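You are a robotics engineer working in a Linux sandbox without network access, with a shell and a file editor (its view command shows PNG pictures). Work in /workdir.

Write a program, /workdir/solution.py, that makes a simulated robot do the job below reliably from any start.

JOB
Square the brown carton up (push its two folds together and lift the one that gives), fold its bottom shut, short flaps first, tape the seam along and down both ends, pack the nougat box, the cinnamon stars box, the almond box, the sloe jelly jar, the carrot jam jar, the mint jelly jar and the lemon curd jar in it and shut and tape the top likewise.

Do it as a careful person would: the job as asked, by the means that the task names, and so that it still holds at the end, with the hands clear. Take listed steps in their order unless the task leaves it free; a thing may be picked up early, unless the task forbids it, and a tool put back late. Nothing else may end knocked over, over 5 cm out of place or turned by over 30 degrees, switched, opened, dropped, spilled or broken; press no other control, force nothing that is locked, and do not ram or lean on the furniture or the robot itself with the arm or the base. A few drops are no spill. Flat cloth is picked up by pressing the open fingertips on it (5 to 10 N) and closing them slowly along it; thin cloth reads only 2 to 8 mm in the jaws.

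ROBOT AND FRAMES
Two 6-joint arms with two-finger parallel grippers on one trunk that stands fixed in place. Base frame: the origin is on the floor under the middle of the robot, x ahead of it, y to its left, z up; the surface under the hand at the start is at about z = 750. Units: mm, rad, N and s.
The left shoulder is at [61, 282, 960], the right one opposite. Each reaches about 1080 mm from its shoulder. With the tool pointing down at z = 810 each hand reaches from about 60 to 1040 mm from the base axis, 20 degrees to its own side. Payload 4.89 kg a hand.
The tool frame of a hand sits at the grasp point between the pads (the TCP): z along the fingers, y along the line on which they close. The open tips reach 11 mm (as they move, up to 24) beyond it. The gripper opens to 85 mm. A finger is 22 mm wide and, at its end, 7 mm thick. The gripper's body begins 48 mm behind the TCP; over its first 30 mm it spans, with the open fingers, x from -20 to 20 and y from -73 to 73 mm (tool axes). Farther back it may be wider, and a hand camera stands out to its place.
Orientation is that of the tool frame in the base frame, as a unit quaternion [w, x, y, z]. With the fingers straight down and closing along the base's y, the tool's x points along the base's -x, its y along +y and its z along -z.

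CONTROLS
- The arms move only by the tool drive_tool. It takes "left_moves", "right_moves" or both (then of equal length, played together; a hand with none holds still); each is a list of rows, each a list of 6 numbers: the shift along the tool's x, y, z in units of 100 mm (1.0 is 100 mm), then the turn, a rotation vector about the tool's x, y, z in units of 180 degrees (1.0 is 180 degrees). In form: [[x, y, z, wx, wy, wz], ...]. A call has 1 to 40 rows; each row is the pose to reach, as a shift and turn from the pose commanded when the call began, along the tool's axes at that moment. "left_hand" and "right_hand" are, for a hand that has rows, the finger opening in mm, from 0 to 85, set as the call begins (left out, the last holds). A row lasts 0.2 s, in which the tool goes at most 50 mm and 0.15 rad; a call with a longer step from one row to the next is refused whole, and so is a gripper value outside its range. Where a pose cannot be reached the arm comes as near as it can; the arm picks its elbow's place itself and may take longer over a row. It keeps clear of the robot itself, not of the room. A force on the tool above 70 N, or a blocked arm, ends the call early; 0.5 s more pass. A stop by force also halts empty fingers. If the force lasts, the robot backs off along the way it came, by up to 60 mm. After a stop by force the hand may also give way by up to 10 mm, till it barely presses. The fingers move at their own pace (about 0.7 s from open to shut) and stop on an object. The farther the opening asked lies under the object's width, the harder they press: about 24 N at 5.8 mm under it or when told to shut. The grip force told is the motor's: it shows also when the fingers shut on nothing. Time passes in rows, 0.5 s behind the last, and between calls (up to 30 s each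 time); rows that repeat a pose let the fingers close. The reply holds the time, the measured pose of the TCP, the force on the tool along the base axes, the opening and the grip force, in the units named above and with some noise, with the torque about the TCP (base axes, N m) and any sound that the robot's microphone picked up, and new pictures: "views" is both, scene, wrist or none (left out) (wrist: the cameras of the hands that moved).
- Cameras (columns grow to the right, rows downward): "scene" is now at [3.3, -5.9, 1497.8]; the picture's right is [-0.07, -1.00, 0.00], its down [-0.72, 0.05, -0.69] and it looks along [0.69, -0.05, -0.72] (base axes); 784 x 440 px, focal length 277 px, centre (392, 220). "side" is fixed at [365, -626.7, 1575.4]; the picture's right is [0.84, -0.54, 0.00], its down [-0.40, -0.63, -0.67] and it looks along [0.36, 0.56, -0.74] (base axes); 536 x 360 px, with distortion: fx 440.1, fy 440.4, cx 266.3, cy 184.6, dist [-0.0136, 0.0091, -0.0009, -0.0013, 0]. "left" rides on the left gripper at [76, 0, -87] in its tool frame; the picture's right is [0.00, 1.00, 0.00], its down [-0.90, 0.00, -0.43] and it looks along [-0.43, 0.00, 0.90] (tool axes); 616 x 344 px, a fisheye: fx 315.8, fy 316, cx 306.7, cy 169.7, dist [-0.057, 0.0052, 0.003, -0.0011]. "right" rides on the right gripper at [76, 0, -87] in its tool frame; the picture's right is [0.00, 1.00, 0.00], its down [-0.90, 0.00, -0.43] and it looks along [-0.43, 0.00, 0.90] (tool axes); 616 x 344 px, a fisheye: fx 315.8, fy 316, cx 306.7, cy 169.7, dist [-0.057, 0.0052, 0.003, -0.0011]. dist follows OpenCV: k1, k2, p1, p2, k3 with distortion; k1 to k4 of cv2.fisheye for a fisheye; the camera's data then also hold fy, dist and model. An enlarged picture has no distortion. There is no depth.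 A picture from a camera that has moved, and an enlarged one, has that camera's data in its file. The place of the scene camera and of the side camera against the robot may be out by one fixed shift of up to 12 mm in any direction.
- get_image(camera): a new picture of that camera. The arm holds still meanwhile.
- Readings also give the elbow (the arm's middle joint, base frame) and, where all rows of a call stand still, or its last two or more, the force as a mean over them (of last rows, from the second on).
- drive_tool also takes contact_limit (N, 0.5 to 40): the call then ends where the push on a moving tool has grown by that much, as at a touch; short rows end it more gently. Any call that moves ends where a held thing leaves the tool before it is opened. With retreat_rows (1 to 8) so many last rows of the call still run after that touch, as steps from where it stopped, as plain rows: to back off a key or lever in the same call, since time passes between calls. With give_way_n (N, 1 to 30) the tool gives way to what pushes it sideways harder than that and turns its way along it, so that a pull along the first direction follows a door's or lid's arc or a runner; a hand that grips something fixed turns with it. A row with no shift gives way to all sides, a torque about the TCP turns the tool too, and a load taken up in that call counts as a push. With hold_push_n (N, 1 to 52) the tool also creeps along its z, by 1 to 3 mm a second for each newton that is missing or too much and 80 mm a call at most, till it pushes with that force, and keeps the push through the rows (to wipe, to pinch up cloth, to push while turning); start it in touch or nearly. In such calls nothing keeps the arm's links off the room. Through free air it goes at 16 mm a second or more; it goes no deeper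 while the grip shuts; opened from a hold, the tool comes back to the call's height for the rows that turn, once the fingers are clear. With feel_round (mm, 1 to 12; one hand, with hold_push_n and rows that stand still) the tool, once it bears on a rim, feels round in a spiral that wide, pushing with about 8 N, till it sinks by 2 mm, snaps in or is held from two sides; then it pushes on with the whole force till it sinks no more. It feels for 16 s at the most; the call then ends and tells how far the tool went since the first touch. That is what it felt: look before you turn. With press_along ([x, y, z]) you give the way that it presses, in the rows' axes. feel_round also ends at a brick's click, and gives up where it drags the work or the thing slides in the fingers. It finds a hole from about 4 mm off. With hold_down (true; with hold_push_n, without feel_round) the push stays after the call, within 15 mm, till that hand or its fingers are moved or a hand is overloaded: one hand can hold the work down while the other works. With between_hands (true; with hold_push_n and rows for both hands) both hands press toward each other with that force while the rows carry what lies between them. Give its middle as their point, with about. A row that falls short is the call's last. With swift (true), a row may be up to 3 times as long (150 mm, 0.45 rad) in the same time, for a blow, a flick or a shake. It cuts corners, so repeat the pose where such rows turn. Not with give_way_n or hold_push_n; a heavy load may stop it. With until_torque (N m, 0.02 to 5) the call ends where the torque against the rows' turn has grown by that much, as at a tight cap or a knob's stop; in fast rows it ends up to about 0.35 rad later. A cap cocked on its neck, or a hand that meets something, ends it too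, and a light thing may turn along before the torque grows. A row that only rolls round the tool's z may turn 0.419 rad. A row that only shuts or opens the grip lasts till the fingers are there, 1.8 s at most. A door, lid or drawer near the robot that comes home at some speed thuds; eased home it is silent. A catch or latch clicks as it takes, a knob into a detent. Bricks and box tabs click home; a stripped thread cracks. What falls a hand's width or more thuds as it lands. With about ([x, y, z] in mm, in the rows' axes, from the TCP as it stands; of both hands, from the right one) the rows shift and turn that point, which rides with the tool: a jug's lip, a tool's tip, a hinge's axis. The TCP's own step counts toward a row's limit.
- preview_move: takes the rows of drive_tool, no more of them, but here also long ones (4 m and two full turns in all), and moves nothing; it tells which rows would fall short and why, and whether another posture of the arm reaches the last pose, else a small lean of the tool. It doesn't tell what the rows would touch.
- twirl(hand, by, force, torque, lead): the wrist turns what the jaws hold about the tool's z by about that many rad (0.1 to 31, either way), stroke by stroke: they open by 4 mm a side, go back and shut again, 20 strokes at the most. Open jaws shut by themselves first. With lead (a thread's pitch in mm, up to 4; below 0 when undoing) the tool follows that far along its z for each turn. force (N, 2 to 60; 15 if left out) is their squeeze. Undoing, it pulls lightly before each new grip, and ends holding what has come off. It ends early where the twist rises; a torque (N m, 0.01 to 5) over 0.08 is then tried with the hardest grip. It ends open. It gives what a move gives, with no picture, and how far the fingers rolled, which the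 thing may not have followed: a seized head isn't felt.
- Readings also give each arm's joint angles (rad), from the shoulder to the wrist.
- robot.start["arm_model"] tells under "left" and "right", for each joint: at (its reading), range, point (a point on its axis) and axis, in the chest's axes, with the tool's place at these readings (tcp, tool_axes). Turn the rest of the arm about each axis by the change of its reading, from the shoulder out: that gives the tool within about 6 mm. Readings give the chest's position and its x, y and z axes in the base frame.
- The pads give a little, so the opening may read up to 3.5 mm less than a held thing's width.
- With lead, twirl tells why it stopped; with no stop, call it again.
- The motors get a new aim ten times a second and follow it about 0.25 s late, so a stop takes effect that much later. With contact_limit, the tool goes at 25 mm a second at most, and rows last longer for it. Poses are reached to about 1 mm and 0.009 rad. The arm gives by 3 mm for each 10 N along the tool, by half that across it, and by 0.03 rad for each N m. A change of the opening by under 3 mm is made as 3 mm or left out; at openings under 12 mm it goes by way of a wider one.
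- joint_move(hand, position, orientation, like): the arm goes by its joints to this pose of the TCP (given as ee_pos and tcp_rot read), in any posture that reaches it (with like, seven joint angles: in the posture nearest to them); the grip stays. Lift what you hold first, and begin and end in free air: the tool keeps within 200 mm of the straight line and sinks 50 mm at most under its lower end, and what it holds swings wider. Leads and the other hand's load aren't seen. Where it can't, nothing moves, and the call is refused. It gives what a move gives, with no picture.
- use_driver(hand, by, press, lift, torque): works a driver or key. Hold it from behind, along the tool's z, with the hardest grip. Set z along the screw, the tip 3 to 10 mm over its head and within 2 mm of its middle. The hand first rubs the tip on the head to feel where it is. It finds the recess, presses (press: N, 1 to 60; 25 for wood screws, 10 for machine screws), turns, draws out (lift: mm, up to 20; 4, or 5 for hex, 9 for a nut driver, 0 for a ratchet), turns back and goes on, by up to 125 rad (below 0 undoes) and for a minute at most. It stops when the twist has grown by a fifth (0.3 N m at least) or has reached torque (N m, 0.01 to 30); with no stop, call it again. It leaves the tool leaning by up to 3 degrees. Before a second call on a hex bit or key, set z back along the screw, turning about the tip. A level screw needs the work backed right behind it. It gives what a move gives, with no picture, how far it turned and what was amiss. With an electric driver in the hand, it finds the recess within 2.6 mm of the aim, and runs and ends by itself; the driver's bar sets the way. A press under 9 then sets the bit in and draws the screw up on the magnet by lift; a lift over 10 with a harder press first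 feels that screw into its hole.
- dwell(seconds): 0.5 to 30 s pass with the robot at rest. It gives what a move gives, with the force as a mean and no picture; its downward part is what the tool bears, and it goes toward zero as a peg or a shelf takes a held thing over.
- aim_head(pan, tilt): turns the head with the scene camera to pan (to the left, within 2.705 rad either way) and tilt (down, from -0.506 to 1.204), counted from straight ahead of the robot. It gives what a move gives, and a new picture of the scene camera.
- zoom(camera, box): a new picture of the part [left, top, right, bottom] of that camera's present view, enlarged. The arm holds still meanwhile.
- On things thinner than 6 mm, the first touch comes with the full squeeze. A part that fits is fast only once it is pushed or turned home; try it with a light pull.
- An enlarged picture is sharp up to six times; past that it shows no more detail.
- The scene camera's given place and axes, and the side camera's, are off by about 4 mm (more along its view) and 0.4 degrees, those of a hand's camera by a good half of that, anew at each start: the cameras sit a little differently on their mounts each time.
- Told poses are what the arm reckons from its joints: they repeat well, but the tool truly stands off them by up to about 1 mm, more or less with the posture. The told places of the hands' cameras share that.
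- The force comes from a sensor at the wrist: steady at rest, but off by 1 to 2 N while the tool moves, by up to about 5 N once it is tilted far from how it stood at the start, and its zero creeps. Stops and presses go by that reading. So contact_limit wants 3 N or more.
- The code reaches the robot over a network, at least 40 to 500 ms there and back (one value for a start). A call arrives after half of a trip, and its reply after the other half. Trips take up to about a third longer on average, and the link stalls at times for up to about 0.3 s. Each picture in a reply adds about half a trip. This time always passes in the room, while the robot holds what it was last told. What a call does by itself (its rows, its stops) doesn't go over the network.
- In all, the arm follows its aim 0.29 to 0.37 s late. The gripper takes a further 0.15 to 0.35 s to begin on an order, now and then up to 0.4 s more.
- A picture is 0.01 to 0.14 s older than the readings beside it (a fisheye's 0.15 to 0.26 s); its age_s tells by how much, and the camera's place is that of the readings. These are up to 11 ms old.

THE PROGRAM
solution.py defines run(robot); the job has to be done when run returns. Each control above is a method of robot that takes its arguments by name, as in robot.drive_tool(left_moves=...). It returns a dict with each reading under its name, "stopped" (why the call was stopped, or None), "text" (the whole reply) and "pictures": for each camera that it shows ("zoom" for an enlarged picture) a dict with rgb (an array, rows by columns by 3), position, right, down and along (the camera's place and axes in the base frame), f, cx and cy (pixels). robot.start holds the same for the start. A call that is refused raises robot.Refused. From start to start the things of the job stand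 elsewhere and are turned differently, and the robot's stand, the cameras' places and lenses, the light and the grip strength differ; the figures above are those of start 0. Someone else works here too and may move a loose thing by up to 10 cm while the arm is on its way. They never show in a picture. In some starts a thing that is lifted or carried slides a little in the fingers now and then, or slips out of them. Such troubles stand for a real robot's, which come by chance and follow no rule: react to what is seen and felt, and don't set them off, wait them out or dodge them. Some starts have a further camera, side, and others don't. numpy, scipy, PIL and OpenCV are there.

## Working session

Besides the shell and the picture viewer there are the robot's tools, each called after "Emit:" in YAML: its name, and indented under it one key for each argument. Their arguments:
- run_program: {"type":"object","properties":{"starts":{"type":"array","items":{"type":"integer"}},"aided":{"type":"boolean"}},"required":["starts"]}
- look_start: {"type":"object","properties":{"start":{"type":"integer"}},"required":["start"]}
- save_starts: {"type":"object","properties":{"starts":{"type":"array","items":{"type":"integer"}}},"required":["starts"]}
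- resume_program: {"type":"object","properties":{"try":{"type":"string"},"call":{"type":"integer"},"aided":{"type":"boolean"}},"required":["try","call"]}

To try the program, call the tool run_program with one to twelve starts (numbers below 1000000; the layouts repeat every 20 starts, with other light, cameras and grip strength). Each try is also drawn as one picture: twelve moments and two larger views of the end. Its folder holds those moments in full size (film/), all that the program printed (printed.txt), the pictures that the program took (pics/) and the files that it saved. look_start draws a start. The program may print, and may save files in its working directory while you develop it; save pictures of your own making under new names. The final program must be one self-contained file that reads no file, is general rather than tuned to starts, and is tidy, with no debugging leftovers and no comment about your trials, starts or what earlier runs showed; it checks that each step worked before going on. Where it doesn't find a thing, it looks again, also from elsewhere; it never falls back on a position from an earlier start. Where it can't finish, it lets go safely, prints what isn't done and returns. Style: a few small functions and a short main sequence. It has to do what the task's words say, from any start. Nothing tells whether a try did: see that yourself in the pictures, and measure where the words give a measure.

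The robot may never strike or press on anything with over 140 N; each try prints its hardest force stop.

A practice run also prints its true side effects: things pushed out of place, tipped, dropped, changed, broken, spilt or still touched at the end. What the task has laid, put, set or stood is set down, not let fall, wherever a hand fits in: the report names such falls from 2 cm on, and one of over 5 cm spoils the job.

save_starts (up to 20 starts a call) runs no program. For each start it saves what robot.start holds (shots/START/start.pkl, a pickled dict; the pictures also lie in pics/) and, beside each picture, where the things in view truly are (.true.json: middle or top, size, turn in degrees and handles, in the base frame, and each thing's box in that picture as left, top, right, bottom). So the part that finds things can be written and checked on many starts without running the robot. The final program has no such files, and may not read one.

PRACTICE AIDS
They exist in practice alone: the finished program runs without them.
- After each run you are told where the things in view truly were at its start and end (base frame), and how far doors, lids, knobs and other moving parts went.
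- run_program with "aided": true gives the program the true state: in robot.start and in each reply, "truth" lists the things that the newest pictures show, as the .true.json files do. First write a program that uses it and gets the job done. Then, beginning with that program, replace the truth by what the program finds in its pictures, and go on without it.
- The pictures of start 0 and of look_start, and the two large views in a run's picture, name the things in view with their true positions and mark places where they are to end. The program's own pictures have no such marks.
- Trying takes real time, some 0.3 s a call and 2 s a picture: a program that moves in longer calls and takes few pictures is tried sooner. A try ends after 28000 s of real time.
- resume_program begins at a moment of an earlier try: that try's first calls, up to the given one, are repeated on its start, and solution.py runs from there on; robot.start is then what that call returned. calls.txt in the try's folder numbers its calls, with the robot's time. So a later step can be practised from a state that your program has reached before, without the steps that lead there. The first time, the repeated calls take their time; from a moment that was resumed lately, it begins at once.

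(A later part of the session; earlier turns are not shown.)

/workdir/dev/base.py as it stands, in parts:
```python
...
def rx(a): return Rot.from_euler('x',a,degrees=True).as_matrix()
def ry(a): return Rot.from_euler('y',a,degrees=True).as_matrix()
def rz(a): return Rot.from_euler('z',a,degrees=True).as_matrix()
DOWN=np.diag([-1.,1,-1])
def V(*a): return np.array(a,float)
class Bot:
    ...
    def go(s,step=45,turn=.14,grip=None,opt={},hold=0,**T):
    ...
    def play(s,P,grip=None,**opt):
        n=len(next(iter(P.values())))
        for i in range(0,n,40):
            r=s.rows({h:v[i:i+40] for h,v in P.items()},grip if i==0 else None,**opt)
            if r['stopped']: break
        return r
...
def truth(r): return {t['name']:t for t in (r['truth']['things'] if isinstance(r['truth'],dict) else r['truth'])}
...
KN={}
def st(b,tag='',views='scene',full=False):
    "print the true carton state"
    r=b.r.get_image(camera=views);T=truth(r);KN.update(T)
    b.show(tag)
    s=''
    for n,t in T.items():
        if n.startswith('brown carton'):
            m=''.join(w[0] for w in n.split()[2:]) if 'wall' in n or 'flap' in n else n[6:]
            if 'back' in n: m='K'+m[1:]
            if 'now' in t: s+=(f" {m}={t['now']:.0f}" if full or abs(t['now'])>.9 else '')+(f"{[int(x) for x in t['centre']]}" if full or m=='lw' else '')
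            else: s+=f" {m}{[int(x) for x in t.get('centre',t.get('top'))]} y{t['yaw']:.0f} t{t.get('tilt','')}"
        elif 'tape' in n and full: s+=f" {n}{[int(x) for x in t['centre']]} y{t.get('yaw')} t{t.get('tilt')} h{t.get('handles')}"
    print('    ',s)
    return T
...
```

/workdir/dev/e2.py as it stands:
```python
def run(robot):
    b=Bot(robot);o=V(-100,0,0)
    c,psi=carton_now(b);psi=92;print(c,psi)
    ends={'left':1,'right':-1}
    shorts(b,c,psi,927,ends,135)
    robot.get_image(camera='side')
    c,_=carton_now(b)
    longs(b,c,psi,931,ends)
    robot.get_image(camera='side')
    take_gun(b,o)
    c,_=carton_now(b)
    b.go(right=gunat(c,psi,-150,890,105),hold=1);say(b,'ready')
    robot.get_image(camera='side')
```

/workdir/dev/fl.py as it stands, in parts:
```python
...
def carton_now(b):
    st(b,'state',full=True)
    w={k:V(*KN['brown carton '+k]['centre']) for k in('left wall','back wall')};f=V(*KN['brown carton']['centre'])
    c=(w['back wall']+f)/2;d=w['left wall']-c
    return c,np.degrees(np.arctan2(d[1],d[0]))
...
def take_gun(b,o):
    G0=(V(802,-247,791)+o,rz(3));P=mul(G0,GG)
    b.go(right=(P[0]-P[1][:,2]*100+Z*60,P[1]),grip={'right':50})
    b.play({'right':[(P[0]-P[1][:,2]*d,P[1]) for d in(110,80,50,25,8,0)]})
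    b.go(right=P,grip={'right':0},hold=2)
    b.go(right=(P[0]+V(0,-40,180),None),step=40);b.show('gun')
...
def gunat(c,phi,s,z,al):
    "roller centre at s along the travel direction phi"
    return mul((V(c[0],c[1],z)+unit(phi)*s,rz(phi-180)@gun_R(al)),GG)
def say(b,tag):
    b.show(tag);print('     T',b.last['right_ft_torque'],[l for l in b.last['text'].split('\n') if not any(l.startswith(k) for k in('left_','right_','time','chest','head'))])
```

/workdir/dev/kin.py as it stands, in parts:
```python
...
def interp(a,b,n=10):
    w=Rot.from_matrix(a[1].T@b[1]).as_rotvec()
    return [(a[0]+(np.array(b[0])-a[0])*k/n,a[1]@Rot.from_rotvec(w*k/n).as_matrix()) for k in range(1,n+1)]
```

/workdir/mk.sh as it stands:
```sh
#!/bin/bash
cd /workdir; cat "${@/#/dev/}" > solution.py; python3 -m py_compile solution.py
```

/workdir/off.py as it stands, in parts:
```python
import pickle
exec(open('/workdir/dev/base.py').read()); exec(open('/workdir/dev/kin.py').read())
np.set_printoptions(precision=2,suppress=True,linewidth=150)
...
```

```bash
cd /workdir && sed -i 's/for d in(110,80,50,25,8,0)/for d in(110,80,50,25,8,0)/; s/b.go(right=(P\[0\]-P\[1\]\[:,2\]\*100+Z\*60,P\[1\]),grip/b.go(right=(P[0]-P[1][:,2]*140+Z*20,P[1]),grip/' dev/fl.py && sed -i "s/    b.go(right=gunat(c,psi,-150,890,105),hold=1)/    b.go(right=gunat(c,psi,-210,950,100));b.go(right=gunat(c,psi,-150,885,100),hold=1)/" dev/e2.py && ./mk.sh base.py sq.py fl.py e2.py && python3 fake.py 3 "
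T=truth(F.start)
T['brown carton']['centre']=[454,41,883];T['brown carton back wall']['centre']=[601,24,883];T['brown carton left wall']['centre']=[524,139,883]" | grep  '!!\|^time'
```

```text
time 37.3 calls 24
```

Emit:
resume_program:
  try: "010_start3"
  call: 23
  aided: true

```text
start 3: the program crashed; ended at 55 s after 12 calls; force stops 1, the hardest at 84 N; side effects: pc carton front bottom is still touched; picture: runs/011_start3/film.png
truly, at the start (base frame, mm): brown carton middle [555.0, 137.0, 764.0], turned -90.0 degrees; nougat box middle [554.0, -358.0, 792.0], turned 146.0 degrees; brown carton inside top [513.0, 137.0, 838.0], turned -90.0 degrees; cinnamon stars box middle [653.0, -330.0, 792.0], turned -90.0 degrees; almond box middle [715.0, -362.0, 792.0], turned 73.0 degrees; sloe jelly jar middle [574.0, 397.0, 794.0], turned 143.0 degrees; carrot jam jar middle [469.0, 359.0, 794.0], turned 117.0 degrees; mint jelly jar middle [706.0, 366.0, 794.0], turned 158.0 degrees; lemon curd jar middle [692.0, 292.0, 794.0], turned -84.0 degrees; red tape gun middle [558.0, -204.0, 791.0], turned 3.0 degrees; brown carton back wall middle [555.0, -8.0, 773.0], turned to 178.0 degrees (shut 90.0, open 0.0); brown carton back bottom flap middle [470.0, -7.0, 773.0], turned to 0.0 degrees (shut 90.0, open 0.0); brown carton back top flap middle [640.0, -8.0, 773.0], turned to 0.0 degrees (shut 90.0, open 0.0); brown carton left top flap middle [636.0, 170.0, 770.0], turned to 0.0 degrees (shut 90.0, open 0.0); parcel work board middle [565.0, 20.0, 756.0], turned -90.0 degrees; brown carton left wall middle [555.0, 170.0, 770.0], turned to 2.0 degrees (shut 90.0, open 0.0)
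truly, at the end (base frame, mm): brown carton middle [441.0, 46.0, 883.0], turned -96.0 degrees; nougat box middle [554.0, -358.0, 792.0], turned 146.0 degrees; brown carton inside top [514.0, 39.0, 926.0], turned -96.0 degrees; cinnamon stars box middle [653.0, -330.0, 792.0], turned -90.0 degrees; almond box middle [715.0, -362.0, 792.0], turned 73.0 degrees; sloe jelly jar middle [574.0, 397.0, 794.0], turned 143.0 degrees; carrot jam jar middle [469.0, 359.0, 794.0], turned 117.0 degrees; mint jelly jar middle [706.0, 366.0, 794.0], turned 158.0 degrees; lemon curd jar middle [692.0, 292.0, 794.0], turned -84.0 degrees; brown carton front bottom flap middle [439.0, 46.0, 969.0], turned to -1.4 degrees (shut 90.0, open 0.0); brown carton back bottom flap middle [587.0, 25.0, 969.0], turned to 0.9 degrees (shut 90.0, open 0.0); brown carton left bottom flap middle [520.0, 108.0, 942.0], turned to 67.5 degrees (shut 90.0, open 0.0); brown carton right bottom flap middle [508.0, -36.0, 940.0], turned to 71.4 degrees (shut 90.0, open 0.0); brown carton back wall middle [588.0, 25.0, 884.0], turned to 92.6 degrees (shut 90.0, open 0.0); brown carton left wall middle [525.0, 142.0, 884.0], turned to 87.4 degrees (shut 90.0, open 0.0); brown carton right wall middle [504.0, -71.0, 884.0], turned to 87.4 degrees (shut 90.0, open 0.0)
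truly, parts that move: brown carton back wall turns from 90 (shut) to 0 (open) degrees: 178 at the start, 53.4 to 178 on the way, 92.6 at the end; brown carton back bottom flap turns from 90 (shut) to 0 (open) degrees: 0 at the start, -1.5 to 0.9 on the way, 0.9 at the end; brown carton back top flap turns from 90 (shut) to 0 (open) degrees: 0 at the start, 0 to 2.5 on the way, 0.9 at the end; brown carton left top flap turns from 90 (shut) to 0 (open) degrees: 0 at the start, 0 to 0 on the way, 0 at the end; brown carton left wall turns from 90 (shut) to 0 (open) degrees: 2 at the start, 2 to 126.6 on the way, 87.4 at the end; brown carton left bottom flap turns from 90 (shut) to 0 (open) degrees: 0 at the start, -0.6 to 128.6 on the way, 67.5 at the end; brown carton front bottom flap turns from 90 (shut) to 0 (open) degrees: -0 at the start, -2.8 to 0.7 on the way, -1.4 at the end; brown carton front top flap turns from 90 (shut) to 0 (open) degrees: 1.1 at the start, 1 to 1.1 on the way, 1 at the end
29, -44, 901] rw=87[528, -70, 883] lw=87[526, 144, 883] fbf=-1[452, 39, 969] Kbf=-2[602, 35, 969] Kw=93[601, 35, 883]
short out t=49.8 w=345 L [523.8, 139.9, 1058.3] F[0.3, -0.8, 0.1] w0.0 g26.8 | R [531.3, -74.2, 1058.1] F[0.0, -1.6, 0.4] w0.0 g23.7 |
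      carton[452, 35, 883] y-89 t90 carton inside[526, 36, 926] y-89 t lbf=68[523, 105, 942] rbf=84[529, -38, 931] Kbf=-2[601, 31, 969] fbf=-1[451, 35, 969] rw=87[528, -74, 883] lw=87[524, 139, 883] Kw=93[601, 30, 883]
state t=49.8 w=350 L [523.8, 139.9, 1058.3] F[0.3, -0.8, 0.1] w0.0 g26.8 | R [531.3, -74.2, 1058.1] F[0.0, -1.6, 0.4] w0.0 g23.7 |
      carton[452, 35, 883] y-89 t90 carton inside[526, 36, 926] y-89 t lbf=68[523, 105, 942] rbf=84[529, -38, 931] Kbf=-2[601, 31, 969] fbf=-1[451, 35, 969] lw=87[524, 139, 883] Kw=93[601, 30, 883] ltf=0[524, 139, 802]
STOP stopped in row 8 (left hand): the force on the tool passed its limit at 84 N (the readings are from after the stop); the commanded pose is now the measured one
long in t=54.6 w=374 L [444.9, 55.1, 1002.0] F[0.2, 0.4, 3.2] w35.7 g1.3 | R [598.5, 2.5, 1005.9] F[0.2, -1.3, 0.6] w0.0 g23.9 |
      carton[439, 46, 883] y-97 t90 carton inside[512, 37, 926] y-97 t fbf=-0[439, 46, 969] Kbf=1[585, 22, 969] lbf=68[520, 107, 942] rbf=71[504, -37, 939] Kw=93[585, 22, 883] lw=87[525, 140, 883] rw=87[499, -72, 883]
Traceback (most recent call last):
  File "solution.py", line 207, in run
    longs(b,c,psi,931,ends)
    ~~~~~^^^^^^^^^^^^^^^^^^
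  File "solution.py", line 184, in longs
    b.play({'left':[P('left',88,du=30+k*5,dv=k*48.5/5,dz=z) for k,z in zip((1,2,3,4,5,5,5,5),(4,6,6,6,4,0,-2,-2))],'right':[P('right',90,du=26)]*8})
    ~~~~~~^^^^^^^^^^^^^^^^^^^^^^^^^^^^^^^^^^^^^^^^^^^^^^^^^^^^^^^^^^^^^^^^^^^^^^^^^^^^^^^^^^^^^^^^^^^^^^^^^^^^^^^^^^^^^^^^^^^^^^^^^^^^^^^^^^^^^^^^^^
  File "solution.py", line 43, in play
    r=s.rows({h:v[i:i+40] for h,v in P.items()},grip if i==0 else None,**opt)
  File "solution.py", line 24, in rows
    s.last=s.r.drive_tool(**a,**kw)
           ~~~~~~~~~~~~~~^^^^^^^^^^
Refused: row 1 steps farther than a row can; nothing moved
```

```bash
cd /workdir; head -12 runs/011_start3/printed.txt; cat runs/011_start3/calls.txt | tail -13; ls runs/011_start3/film runs/011_start3/pics
```

```text
state t=40.2 w=284 L [537.0, 127.0, 1052.7] F[1.2, -0.4, -0.8] w50.1 g0.0 | R [510.4, -73.6, 1056.9] F[-1.6, 1.3, -1.3] w50.4 g0.0 |
      carton[454, 41, 883] y-88 t90 carton inside[528, 43, 926] y-88 t lbf=1[524, 138, 965] rbf=1[531, -74, 965] fbf=-2[453, 41, 969] Kbf=-0[601, 24, 969] lw=81[524, 139, 883] rw=81[531, -75, 883] Kw=99[601, 24, 883]
[527.5  32.5 883. ] 92
short in t=47.7 w=330 L [525.0, 108.6, 929.9] F[0.0, -2.0, 4.3] w0.0 g23.0 | R [530.9, -43.1, 930.5] F[-0.5, -0.3, 5.2] w0.0 g22.7 |
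      carton[453, 39, 883] y-89 t90 carton inside[527, 40, 926] y-89 t lbf=129[525, 115, 905] rbf=135[529, -44, 901] rw=87[528, -70, 883] lw=87[526, 144, 883] fbf=-1[452, 39, 969] Kbf=-2[602, 35, 969] Kw=93[601, 35, 883]
short out t=49.8 w=345 L [523.8, 139.9, 1058.3] F[0.3, -0.8, 0.1] w0.0 g26.8 | R [531.3, -74.2, 1058.1] F[0.0, -1.6, 0.4] w0.0 g23.7 |
      carton[452, 35, 883] y-89 t90 carton inside[526, 36, 926] y-89 t lbf=68[523, 105, 942] rbf=84[529, -38, 931] Kbf=-2[601, 31, 969] fbf=-1[451, 35, 969] rw=87[528, -74, 883] lw=87[524, 139, 883] Kw=93[601, 30, 883]
state t=49.8 w=350 L [523.8, 139.9, 1058.3] F[0.3, -0.8, 0.1] w0.0 g26.8 | R [531.3, -74.2, 1058.1] F[0.0, -1.6, 0.4] w0.0 g23.7 |
      carton[452, 35, 883] y-89 t90 carton inside[526, 36, 926] y-89 t lbf=68[523, 105, 942] rbf=84[529, -38, 931] Kbf=-2[601, 31, 969] fbf=-1[451, 35, 969] lw=87[524, 139, 883] Kw=93[601, 30, 883] ltf=0[524, 139, 802]
STOP stopped in row 8 (left hand): the force on the tool passed its limit at 84 N (the readings are from after the stop); the commanded pose is now the measured one
long in t=54.6 w=374 L [444.9, 55.1, 1002.0] F[0.2, 0.4, 3.2] w35.7 g1.3 | R [598.5, 2.5, 1005.9] F[0.2, -1.3, 0.6] w0.0 g23.9 |
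      carton[439, 46, 883] y-97 t90 carton inside[512, 37, 926] y-97 t fbf=-0[439, 46, 969] Kbf=1[585, 22, 969] lbf=68[520, 107, 942] rbf=71[504, -37, 939] Kw=93[585, 22, 883] lw=87[525, 140, 883] rw=87[499, -72, 883]
22 39.9 s get_image
23 40.2 s get_image
24 40.5 s get_image
25 44.2 s drive_tool
26 47.7 s drive_tool
27 47.9 s get_image
28 49.8 s drive_tool
29 50.0 s get_image
30 50.3 s get_image
31 50.6 s get_image
32 52.5 s drive_tool
33 54.6 s drive_tool
34 54.8 s get_image
runs/011_start3/film:
00_0s.png
01_6s.png
02_12s.png
03_26s.png
04_33s.png
05_38s.png
06_40s.png
07_48s.png
08_48s.png
09_51s.png
10_55s.png
11_55s.png

runs/011_start3/pics:
030_side.json
030_side.png
031_scene.json
031_scene.png
035_scene.json
035_scene.png
037_scene.json
037_scene.png
038_side.json
038_side.png
039_scene.json
039_scene.png
042_scene.json
042_scene.png
```

View /workdir/runs/011_start3/film.png

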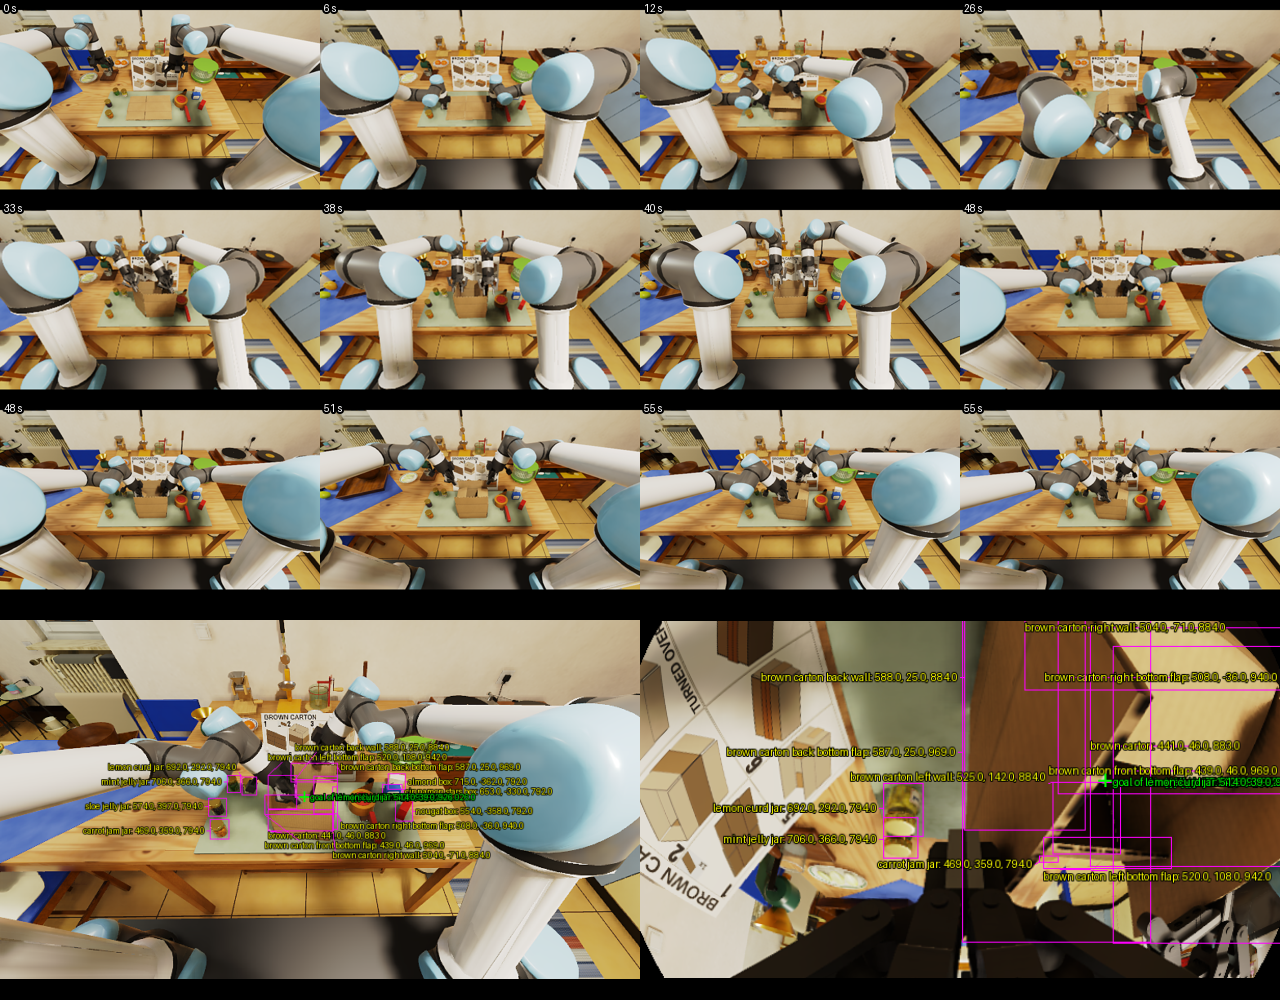

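```bash
cd /workdir && cat > dev/fl2.py <<'E'
def flaps(b,c,psi,zl,hs,dbg=True):
    "zl: height of the long flaps' hinges; hs: end of the seam at which the left hand ends up"
    F=rz(psi);o=V(c[0],c[1],zl)
    def at(u,v,w,R): R=F@R;return o+F@V(u,v,w)-24*R[:,2],R
    def arc(th,r,off=2):
        t=np.radians(th);return r*np.sin(t)-off*np.cos(t),r*np.cos(t)+off*np.sin(t)
    RA=rx(-8)@rz(-90)@DOWN;RB=ry(-35)@DOWN
    def A(th,r=58,ex=0):
        a,w=arc(th,r,2+ex);return at(107-a-42.5,33,w-4+1.5,RA)
    def B(th,r=48,ex=0):
        a,w=arc(th,r,2+ex+11*abs(np.cos(np.radians(th+35))));return at(-107+a,-5,w-4,RB)
    b.go(left=A(0,105,22),right=B(0,105,20),grip={'left':85,'right':0})
    T=(0,15,30,45,58,70,82,92,99,99)
    b.play({'left':[A(0,80,22),A(0,58,22),A(0,58,8)]+[A(t,np.interp(t,[45,90],[58,64])) for t in T],'right':[B(0,75,20),B(0,50,20),B(0,48,8)]+[B(min(102,t*1.17)) for t in T]})
    st(b,'shorts',full=True)
    RB2=rx(35)@ry(-15)@DOWN
    def B2(th,r=58,ex=0,dz=0,u=0):
        a,w=arc(th,r,2+ex+9);return at(u,-74.5+a,w+dz,RB2)
    b.go(right=at(-85,-5,100,RB),step=40)
    b.go(right=B2(0,100,25))
    b.play({'right':[B2(0,70,25),B2(0,58,15)]+[B2(t) for t in(0,8,15,15)]},contact_limit=15);st(b,'long 15',full=True)
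    if b.last['stopped']: return
    b.play({'right':[B2(t,np.interp(t,[30,80],[58,45]),u=-hs*t/3.5) for t in(28,42,56,70,82,90,93,93)]});st(b,'long 1',full=True)
    if b.last['stopped']: return
    RA2=ry(hs*30)@(rz(180) if hs>0 else np.eye(3))@DOWN
    if hs>0: RA2=ry(30)@rz(-179.9)@DOWN
    def A2(th,r=52,ex=0,du=20,dv=0,dz=0):
        a,w=arc(th,r);return at(hs*du,74.5-a+22+ex-dv,w+5.5+dz,RA2)
    b.go(left=at(0,40,100,RA),step=40,grip={'left':85})
    b.go(left=A2(0,100,25),grip={'left':30})
    b.play({'left':[A2(0,70,25),A2(0,52,15)]+[A2(t,du=20+t/5) for t in(0,15,30,45,60,72,82,86)]+[A2(86,du=38+k*4,dv=k*44.5/4,dz=z) for k,z in zip((1,2,3,4,4,4,4),(2,3,3,2,-3,-6,-6))]})
    st(b,'long 2',full=True)
    if b.last['stopped']: return
    b.go(right=(b.cmd['right'][0]+F@V(-hs*40,-60,100),None))
    st(b,'left only',full=True)
    return True
E
cat > dev/e2.py <<'E'
def run(robot):
    b=Bot(robot);o=V(-100,0,0)
    c,psi=carton_now(b);psi=92;print(c,psi)
    ok=flaps(b,c,psi,931,1)
    robot.get_image(camera='side')
    if not ok: return
    take_gun(b,o)
    c,_=carton_now(b)
    b.go(right=gunat(c,psi,-210,950,100));b.go(right=gunat(c,psi,-150,885,100),hold=1);say(b,'ready')
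    robot.get_image(camera='side')
E
python3 - <<'E'
s=open('/workdir/dev/base.py').read()
s=s.replace("r=b.r.get_image(camera=views);T=truth(r);KN.update(T)","r=b.r.get_image(camera=views);T=truth(r);KN.update(T)")
open('/workdir/dev/base.py','w').write(s)
E
./mk.sh base.py sq.py fl.py fl2.py e2.py && python3 fake.py 3 "
T=truth(F.start)
T['brown carton']['centre']=[454,41,883];T['brown carton back wall']['centre']=[601,24,883];T['brown carton left wall']['centre']=[524,139,883]" | grep  -v '^    '
```

```text
state t=0.0 w=0 L [642.7, 349.8, 1061.9] F[0.0, 0.0, 0.0] w85.2 g0.1 | R [551.2, -103.4, 1082.0] F[0.0, 0.0, 0.0] w85.2 g0.0 |
[527.5  32.5 883. ] 92
shorts t=7.3 w=0 L [491.1, 32.2, 944.2] F[0.0, 0.0, 0.0] w85.0 g0.1 | R [535.0, -39.0, 946.5] F[0.0, 0.0, 0.0] w0.0 g0.0 |
long 15 t=13.2 w=0 L [491.1, 32.2, 944.2] F[0.0, 0.0, 0.0] w85.0 g0.1 | R [611.1, 29.2, 1008.9] F[0.0, 0.0, 0.0] w0.0 g0.0 |
long 1 t=16.1 w=0 L [491.1, 32.2, 944.2] F[0.0, 0.0, 0.0] w85.0 g0.1 | R [570.9, 1.2, 958.6] F[0.0, 0.0, 0.0] w0.0 g0.0 |
long 2 t=25.4 w=0 L [524.9, 98.5, 956.9] F[0.0, 0.0, 0.0] w30.0 g0.1 | R [570.9, 1.2, 958.6] F[0.0, 0.0, 0.0] w0.0 g0.0 |
left only t=27.3 w=0 L [524.9, 98.5, 956.9] F[0.0, 0.0, 0.0] w30.0 g0.1 | R [632.3, -36.7, 1058.6] F[0.0, 0.0, 0.0] w0.0 g0.0 |
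gun t=37.1 w=0 L [524.9, 98.5, 956.9] F[0.0, 0.0, 0.0] w30.0 g0.1 | R [480.6, -265.3, 971.0] F[0.0, 0.0, 0.0] w0.0 g0.0 |
state t=37.1 w=0 L [524.9, 98.5, 956.9] F[0.0, 0.0, 0.0] w30.0 g0.1 | R [480.6, -265.3, 971.0] F[0.0, 0.0, 0.0] w0.0 g0.0 |
ready t=44.2 w=0 L [524.9, 98.5, 956.9] F[0.0, 0.0, 0.0] w30.0 g0.1 | R [535.2, -188.4, 1095.9] F[0.0, 0.0, 0.0] w0.0 g0.0 |
time 44.699999999999996 calls 25
```

Emit:
resume_program:
  try: "010_start3"
  call: 23
  aided: true

```text
start 3: the program ran to its end; ended at 67 s after 15 calls; force stops 1, the hardest at 72 N; side effects: pc carton front bottom is still touched; pc carton back bottom is still touched; picture: runs/012_start3/film.png
truly, at the start (base frame, mm): brown carton middle [555.0, 137.0, 764.0], turned -90.0 degrees; nougat box middle [554.0, -358.0, 792.0], turned 146.0 degrees; brown carton inside top [513.0, 137.0, 838.0], turned -90.0 degrees; cinnamon stars box middle [653.0, -330.0, 792.0], turned -90.0 degrees; almond box middle [715.0, -362.0, 792.0], turned 73.0 degrees; sloe jelly jar middle [574.0, 397.0, 794.0], turned 143.0 degrees; carrot jam jar middle [469.0, 359.0, 794.0], turned 117.0 degrees; mint jelly jar middle [706.0, 366.0, 794.0], turned 158.0 degrees; lemon curd jar middle [692.0, 292.0, 794.0], turned -84.0 degrees; red tape gun middle [558.0, -204.0, 791.0], turned 3.0 degrees; brown carton back wall middle [555.0, -8.0, 773.0], turned to 178.0 degrees (shut 90.0, open 0.0); brown carton back bottom flap middle [470.0, -7.0, 773.0], turned to 0.0 degrees (shut 90.0, open 0.0); brown carton back top flap middle [640.0, -8.0, 773.0], turned to 0.0 degrees (shut 90.0, open 0.0); brown carton left top flap middle [636.0, 170.0, 770.0], turned to 0.0 degrees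 (shut 90.0, open 0.0); parcel work board middle [565.0, 20.0, 756.0], turned -90.0 degrees; brown carton left wall middle [555.0, 170.0, 770.0], turned to 2.0 degrees (shut 90.0, open 0.0)
truly, at the end (base frame, mm): brown carton middle [430.0, 58.0, 888.0], turned -108.0 degrees; nougat box middle [554.0, -358.0, 792.0], turned 146.0 degrees; brown carton inside top [502.0, 35.0, 928.0], turned -108.0 degrees; cinnamon stars box middle [653.0, -330.0, 792.0], turned -90.0 degrees; almond box middle [715.0, -362.0, 792.0], turned 73.0 degrees; sloe jelly jar middle [574.0, 397.0, 794.0], turned 143.0 degrees; carrot jam jar middle [469.0, 359.0, 794.0], turned 117.0 degrees; mint jelly jar middle [706.0, 366.0, 794.0], turned 158.0 degrees; lemon curd jar middle [692.0, 292.0, 794.0], turned -84.0 degrees; brown carton back bottom flap middle [573.0, 13.0, 968.0], turned to 3.0 degrees (shut 90.0, open 0.0); brown carton front bottom flap middle [435.0, 57.0, 973.0], turned to 4.4 degrees (shut 90.0, open 0.0); brown carton back wall middle [572.0, 14.0, 883.0], turned to 90.0 degrees (shut 90.0, open 0.0); brown carton left bottom flap middle [527.0, 110.0, 954.0], turned to 50.5 degrees (shut 90.0, open 0.0); brown carton right bottom flap middle [480.0, -38.0, 952.0], turned to 53.9 degrees (shut 90.0, open 0.0); brown carton left wall middle [533.0, 138.0, 886.0], turned to 90.0 degrees (shut 90.0, open 0.0); brown carton right wall middle [469.0, -66.0, 886.0], turned to 90.0 degrees (shut 90.0, open 0.0)
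truly, parts that move: brown carton back wall turns from 90 (shut) to 0 (open) degrees: 178 at the start, 87.6 to 178 on the way, 90 at the end; brown carton back bottom flap turns from 90 (shut) to 0 (open) degrees: 0 at the start, -0.3 to 7.1 on the way, 3 at the end; brown carton back top flap turns from 90 (shut) to 0 (open) degrees: 0 at the start, -0.7 to 0 on the way, -0.7 at the end; brown carton left top flap turns from 90 (shut) to 0 (open) degrees: 0 at the start, 0 to 0 on the way, 0 at the end; brown carton left wall turns from 90 (shut) to 0 (open) degrees: 2 at the start, 2 to 92.4 on the way, 90 at the end; brown carton left bottom flap turns from 90 (shut) to 0 (open) degrees: 1.2 at the start, 1.2 to 86.4 on the way, 50.5 at the end; brown carton right bottom flap turns from 90 (shut) to 0 (open) degrees: 1.2 at the start, 1.2 to 102.3 on the way, 53.9 at the end; brown carton front bottom flap turns from 90 (shut) to 0 (open) degrees: -1.5 at the start, -1.5 to 4.4 on the way, 4.4 at the end
state t=40.2 w=4 L [537.0, 127.0, 1052.7] F[1.2, -0.4, -0.8] w50.1 g0.0 | R [510.4, -73.6, 1056.9] F[-1.6, 1.3, -1.3] w50.4 g0.0 |
      carton[454, 41, 883] y-88 t90 carton inside[528, 43, 926] y-88 t lbf=1[524, 138, 965] rbf=1[531, -74, 965] fbf=-2[453, 41, 969] Kbf=-0[601, 24, 969] lw=81[524, 139, 883] rw=81[531, -75, 883] Kw=99[601, 24, 883]
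[527.5  32.5 883. ] 92
shorts t=48.0 w=51 L [491.7, 32.0, 945.2] F[-0.7, -0.3, 3.0] w85.5 g0.9 | R [535.7, -38.4, 948.4] F[1.1, -3.7, 6.1] w0.0 g22.7 |
      carton[453, 33, 883] y-85 t90 carton inside[527, 39, 926] y-85 t rbf=102[531, -29, 920] fbf=-2[452, 32, 969] rw=92[535, -65, 883] lbf=86[522, 112, 930] Kbf=-0[600, 51, 969] Kw=88[600, 51, 883] lw=92[518, 148, 883]
long 15 t=55.9 w=111 L [491.1, 32.2, 945.6] F[-2.4, -0.6, 4.0] w85.5 g0.5 | R [611.8, 29.4, 1009.1] F[2.9, -0.9, 0.1] w0.0 g24.1 |
      carton[450, 33, 883] y-85 t90 carton inside[524, 39, 926] y-85 t Kbf=7[592, 50, 969] fbf=-2[448, 33, 969] rbf=86[528, -28, 931] lbf=86[519, 111, 931] rw=92[533, -65, 884] Kw=88[598, 51, 885] lw=92[515, 148, 884]
long 1 t=58.7 w=132 L [491.2, 32.4, 945.4] F[-1.7, 0.1, 3.7] w85.2 g0.1 | R [572.2, 1.3, 959.5] F[2.7, 0.9, 1.5] w0.0 g23.8 |
      carton[407, 42, 883] y-98 t90 carton inside[481, 32, 926] y-98 t Kbf=3[553, 27, 968] rbf=86[470, -35, 930] lbf=86[492, 104, 930] Kw=88[555, 27, 883] fbf=-1[406, 42, 968] rw=92[467, -71, 883] lw=92[496, 140, 883]
STOP stopped in row 9 (left hand): the force on the tool passed its limit at 72 N (the readings are from after the stop); the commanded pose is now the measured one
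long 2 t=66.0 w=176 L [456.3, 75.8, 999.1] F[-0.9, 0.0, 0.6] w36.3 g0.0 | R [591.4, -6.9, 959.0] F[1.5, -1.9, 1.2] w0.0 g23.6 |
      carton[430, 58, 888] y-108 t92 carton inside[502, 36, 928] y-108 t Kbf=3[572, 14, 969] fbf=4[435, 57, 973] Kw=90[572, 14, 883] lbf=50[526, 110, 953] rbf=54[479, -38, 952] lw=90[533, 138, 886] rw=90[469, -66, 886]
```

```bash
cd /workdir && python3 - <<'E'
s=open('/workdir/dev/fl2.py').read()
s=s.replace("def at(u,v,w,R): R=F@R;return o+F@V(u,v,w)-24*R[:,2],R","def at(u,v,w,R,tip=24): R=F@R;return o+F@V(u,v,w)-tip*R[:,2],R")
s=s.replace("33,w-4+1.5,RA)","33,w-4+1.5,RA,11)").replace("w+5.5+dz,RA2)","w+5.5+dz,RA2,22)")
s=s.replace("if b.last['stopped']: return\n    b.play({'right':[B2(t,np","if b.last['stopped'] or KN['brown carton back bottom flap']['now']<9: return\n    b.play({'right':[B2(t,np")
s=s.replace("if b.last['stopped']: return\n    RA2","if b.last['stopped'] or KN['brown carton back bottom flap']['now']<70: return\n    RA2")
s=s.replace(",contact_limit=15);st(b,'long 15'",");st(b,'long 15'").replace("for t in(0,8,15,15)","for t in(0,8,15,22,22)").replace("for t in(28,42","for t in(32,42")
open('/workdir/dev/fl2.py','w').write(s)
E
./mk.sh base.py sq.py fl.py fl2.py e2.py
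```

```text
(no output)
```

Emit:
resume_program:
  try: "010_start3"
  call: 23
  aided: true

```text
start 3: the program ran to its end; ended at 57 s after 11 calls; force stops 0; side effects: pc carton left bottom is still touched; pc carton right bottom is still touched; pc carton back bottom is still touched; picture: runs/013_start3/film.png
truly, at the start (base frame, mm): brown carton middle [555.0, 137.0, 764.0], turned -90.0 degrees; nougat box middle [554.0, -358.0, 792.0], turned 146.0 degrees; brown carton inside top [513.0, 137.0, 838.0], turned -90.0 degrees; cinnamon stars box middle [653.0, -330.0, 792.0], turned -90.0 degrees; almond box middle [715.0, -362.0, 792.0], turned 73.0 degrees; sloe jelly jar middle [574.0, 397.0, 794.0], turned 143.0 degrees; carrot jam jar middle [469.0, 359.0, 794.0], turned 117.0 degrees; mint jelly jar middle [706.0, 366.0, 794.0], turned 158.0 degrees; lemon curd jar middle [692.0, 292.0, 794.0], turned -84.0 degrees; red tape gun middle [558.0, -204.0, 791.0], turned 3.0 degrees; brown carton back wall middle [555.0, -8.0, 773.0], turned to 178.0 degrees (shut 90.0, open 0.0); brown carton back bottom flap middle [470.0, -7.0, 773.0], turned to 0.0 degrees (shut 90.0, open 0.0); brown carton back top flap middle [640.0, -8.0, 773.0], turned to 0.0 degrees (shut 90.0, open 0.0); brown carton left top flap middle [636.0, 170.0, 770.0], turned to 0.0 degrees (shut 90.0, open 0.0); parcel work board middle [565.0, 20.0, 756.0], turned -90.0 degrees; brown carton left wall middle [555.0, 170.0, 770.0], turned to 2.0 degrees (shut 90.0, open 0.0)
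truly, at the end (base frame, mm): brown carton middle [406.0, 38.0, 883.0], turned -97.0 degrees; nougat box middle [554.0, -358.0, 792.0], turned 146.0 degrees; brown carton inside top [480.0, 29.0, 926.0], turned -97.0 degrees; cinnamon stars box middle [653.0, -330.0, 792.0], turned -90.0 degrees; almond box middle [715.0, -362.0, 792.0], turned 73.0 degrees; sloe jelly jar middle [574.0, 397.0, 794.0], turned 143.0 degrees; carrot jam jar middle [469.0, 359.0, 794.0], turned 117.0 degrees; mint jelly jar middle [706.0, 366.0, 794.0], turned 158.0 degrees; lemon curd jar middle [692.0, 292.0, 794.0], turned -84.0 degrees; brown carton back bottom flap middle [552.0, 24.0, 968.0], turned to 3.3 degrees (shut 90.0, open 0.0); brown carton left bottom flap middle [490.0, 101.0, 922.0], turned to 98.1 degrees (shut 90.0, open 0.0); brown carton right bottom flap middle [471.0, -39.0, 923.0], turned to 97.5 degrees (shut 90.0, open 0.0); brown carton back wall middle [554.0, 24.0, 883.0], turned to 88.6 degrees (shut 90.0, open 0.0); brown carton front bottom flap middle [406.0, 38.0, 968.0], turned to -1.4 degrees (shut 90.0, open 0.0); brown carton left wall middle [493.0, 137.0, 883.0], turned to 91.4 degrees (shut 90.0, open 0.0); brown carton right wall middle [468.0, -75.0, 883.0], turned to 91.4 degrees (shut 90.0, open 0.0)
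truly, parts that move: brown carton back wall turns from 90 (shut) to 0 (open) degrees: 178 at the start, 87.5 to 178 on the way, 88.6 at the end; brown carton back bottom flap turns from 90 (shut) to 0 (open) degrees: 0 at the start, -1.4 to 9.6 on the way, 3.3 at the end; brown carton back top flap turns from 90 (shut) to 0 (open) degrees: 0 at the start, 0 to 0 on the way, 0 at the end; brown carton left top flap turns from 90 (shut) to 0 (open) degrees: 0 at the start, 0 to 0 on the way, 0 at the end; brown carton left wall turns from 90 (shut) to 0 (open) degrees: 2 at the start, 2 to 92.5 on the way, 91.4 at the end; brown carton left bottom flap turns from 90 (shut) to 0 (open) degrees: 1.2 at the start, 1.2 to 98.1 on the way, 98.1 at the end; brown carton right bottom flap turns from 90 (shut) to 0 (open) degrees: 1.2 at the start, 1.2 to 101.6 on the way, 97.5 at the end; brown carton front bottom flap turns from 90 (shut) to 0 (open) degrees: -1.5 at the start, -1.5 to -1.4 on the way, -1.4 at the end
state t=40.2 w=4 L [537.0, 127.0, 1052.7] F[1.2, -0.4, -0.8] w50.1 g0.0 | R [510.4, -73.6, 1056.9] F[-1.6, 1.3, -1.3] w50.4 g0.0 |
      carton[454, 41, 883] y-88 t90 carton inside[528, 43, 926] y-88 t lbf=1[524, 138, 965] rbf=1[531, -74, 965] fbf=-2[453, 41, 969] Kbf=-0[601, 24, 969] lw=81[524, 139, 883] rw=81[531, -75, 883] Kw=99[601, 24, 883]
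[527.5  32.5 883. ] 92
shorts t=47.9 w=45 L [493.3, 32.4, 933.0] F[-0.2, 1.4, 3.3] w85.2 g0.1 | R [535.2, -38.4, 948.3] F[0.7, -3.8, 5.7] w0.0 g22.7 |
      carton[453, 30, 883] y-85 t90 carton inside[527, 36, 926] y-85 t rbf=102[532, -31, 920] fbf=-1[452, 30, 969] rw=92[537, -67, 883] lbf=98[522, 110, 923] Kbf=-1[601, 50, 969] Kw=88[601, 50, 883] lw=92[517, 146, 883]
long 15 t=53.9 w=91 L [492.7, 32.1, 932.9] F[-2.7, 0.1, 4.4] w85.2 g0.0 | R [605.6, 29.2, 1009.0] F[3.0, 0.0, 1.4] w0.0 g24.0 |
      carton[447, 29, 883] y-85 t89 carton inside[521, 36, 926] y-85 t Kbf=10[587, 48, 969] fbf=-1[445, 29, 968] rbf=98[525, -31, 923] lbf=98[516, 109, 923] Kw=88[594, 49, 885] rw=92[530, -67, 884] lw=92[511, 145, 884]
long 1 t=56.6 w=113 L [492.9, 32.0, 933.0] F[-1.7, 0.1, 4.3] w85.2 g0.1 | R [571.9, 1.3, 959.9] F[3.2, 0.5, 2.0] w0.0 g24.1 |
      carton[406, 38, 883] y-97 t90 carton inside[480, 29, 926] y-97 t Kbf=3[552, 24, 968] lbf=98[490, 101, 922] rbf=98[471, -39, 923] Kw=89[554, 24, 883] fbf=-1[406, 38, 968] lw=91[493, 137, 883] rw=91[468, -75, 883]
```

```bash
cd /workdir && ls runs/013_start3/pics runs/013_start3/film; python3 - <<'E'
import cv2,glob
f=sorted(glob.glob('/workdir/runs/013_start3/pics/*side.png'))[-1]
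a=cv2.imread(f)[40:300,150:450];a=cv2.resize(a,None,fx=3,fy=3,interpolation=cv2.INTER_CUBIC)
g=sorted(glob.glob('/workdir/runs/013_start3/pics/*scene.png'))[-2]
b=cv2.imread(g)[110:305,280:500];b=cv2.resize(b,None,fx=4,fy=4,interpolation=cv2.INTER_CUBIC)
import numpy as np
cv2.imwrite('/workdir/v/a.png',np.hstack([a,b]))
E
```

```text
runs/013_start3/film:
00_40s.png
01_40s.png
02_40s.png
03_48s.png
04_48s.png
05_48s.png
06_54s.png
07_54s.png
08_54s.png
09_57s.png
10_57s.png
11_57s.png

runs/013_start3/pics:
031_side.json
031_side.png
032_scene.json
032_scene.png
036_scene.json
036_scene.png
041_scene.json
041_scene.png
043_scene.json
043_scene.png
044_side.json
044_side.png
```

View /workdir/v/a.png

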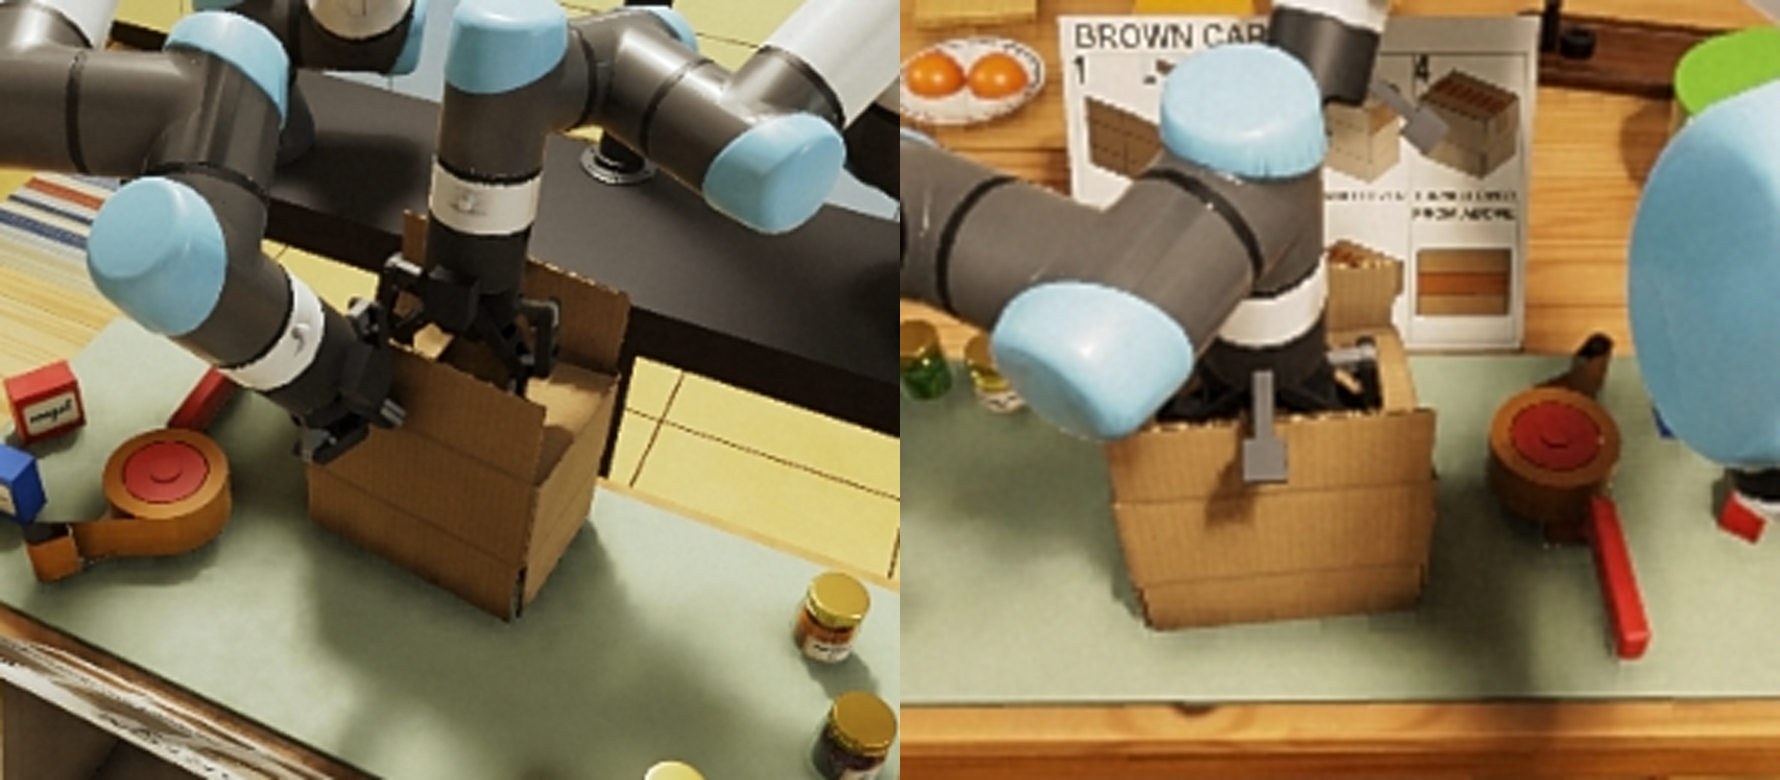

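```bash
cd /workdir && python3 - <<'E'
s=open('/workdir/dev/fl2.py').read()
i=s.index("    RB2=");j=s.index("    RA2=")
s=s[:i]+'''    RB2=rx(45)@rz(90 if abs(psi)<45 else -90)@DOWN
    B2=lambda v,w,u=0:at(u,v,w,RB2)
    b.go(right=at(-85,-5,100,RB),step=40)
    b.go(right=B2(-105,100))
    b.play({'right':[B2(*p) for p in((-98,85),(-85,79),(-73,76),(-63,72),(-53,66),(-53,66))]});st(b,'long 15',full=True)
    if b.last['stopped'] or KN['brown carton back bottom flap']['now']<11: return
    b.play({'right':[B2(*p,-hs*k*3) for k,p in enumerate(((-44,58),(-37,47),(-32,34),(-29,21),(-28,11),(-28,6),(-28,6)))]});st(b,'long 1',full=True)
    if b.last['stopped'] or KN['brown carton back bottom flap']['now']<70: return
'''+s[j:]
open('/workdir/dev/fl2.py','w').write(s)
E
./mk.sh base.py sq.py fl.py fl2.py e2.py;python3 fake.py 3 "
T=truth(F.start);T['brown carton back bottom flap']['now']=80
T['brown carton']['centre']=[454,41,883];T['brown carton back wall']['centre']=[601,24,883];T['brown carton left wall']['centre']=[524,139,883]" | grep  '!!\|^time'
```

```text
  !! REACH call 6 {'right': (14, np.False_, array([ 0.39,  1.3 , -0.24,  0.31,  1.32,  0.26]))}
  !! REACH call 7 {'right': (5, False, array([ 0.42,  1.26, -0.11,  0.4 ,  1.3 ,  0.28]))}
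  !! REACH call 9 {'right': (6, False, array([ 0.41,  1.6 , -0.71,  0.14,  1.31,  0.27]))}
  !! REACH call 15 {'right': (2, np.False_, array([ 0.34,  1.28, -0.25,  0.27,  1.36,  0.22]))}
  !! REACH call 18 {'right': (11, False, array([ 0.27,  2.34, -2.83,  0.28,  1.72,  0.15]))}
  !! near call 18 arms 252 low 666
  !! REACH call 19 {'right': (5, False, array([ 0.19,  3.04, -2.6 ,  1.22,  1.67,  0.1 ]))}
  !! near call 19 arms 439 low 537
  !! REACH call 20 {'right': (2, False, array([ 0.19,  3.04, -2.6 ,  1.22,  1.67,  0.1 ]))}
  !! near call 20 arms 439 low 537
  !! REACH call 21 {'right': (4, False, array([ 0.05,  2.19, -2.61,  0.36,  1.57, -0.  ]))}
  !! near call 21 arms 430 low 548
  !! REACH call 23 {'right': (21, False, array([ 0.01,  1.68, -2.17,  0.3 ,  1.43, -3.04]))}
  !! near call 23 arms 435 low 723
  !! REACH call 24 {'right': (2, False, array([ 0.19,  1.89, -2.25,  0.45,  1.56, -2.91]))}
  !! near call 24 arms 383 low 825
time 46.099999999999994 calls 25
```

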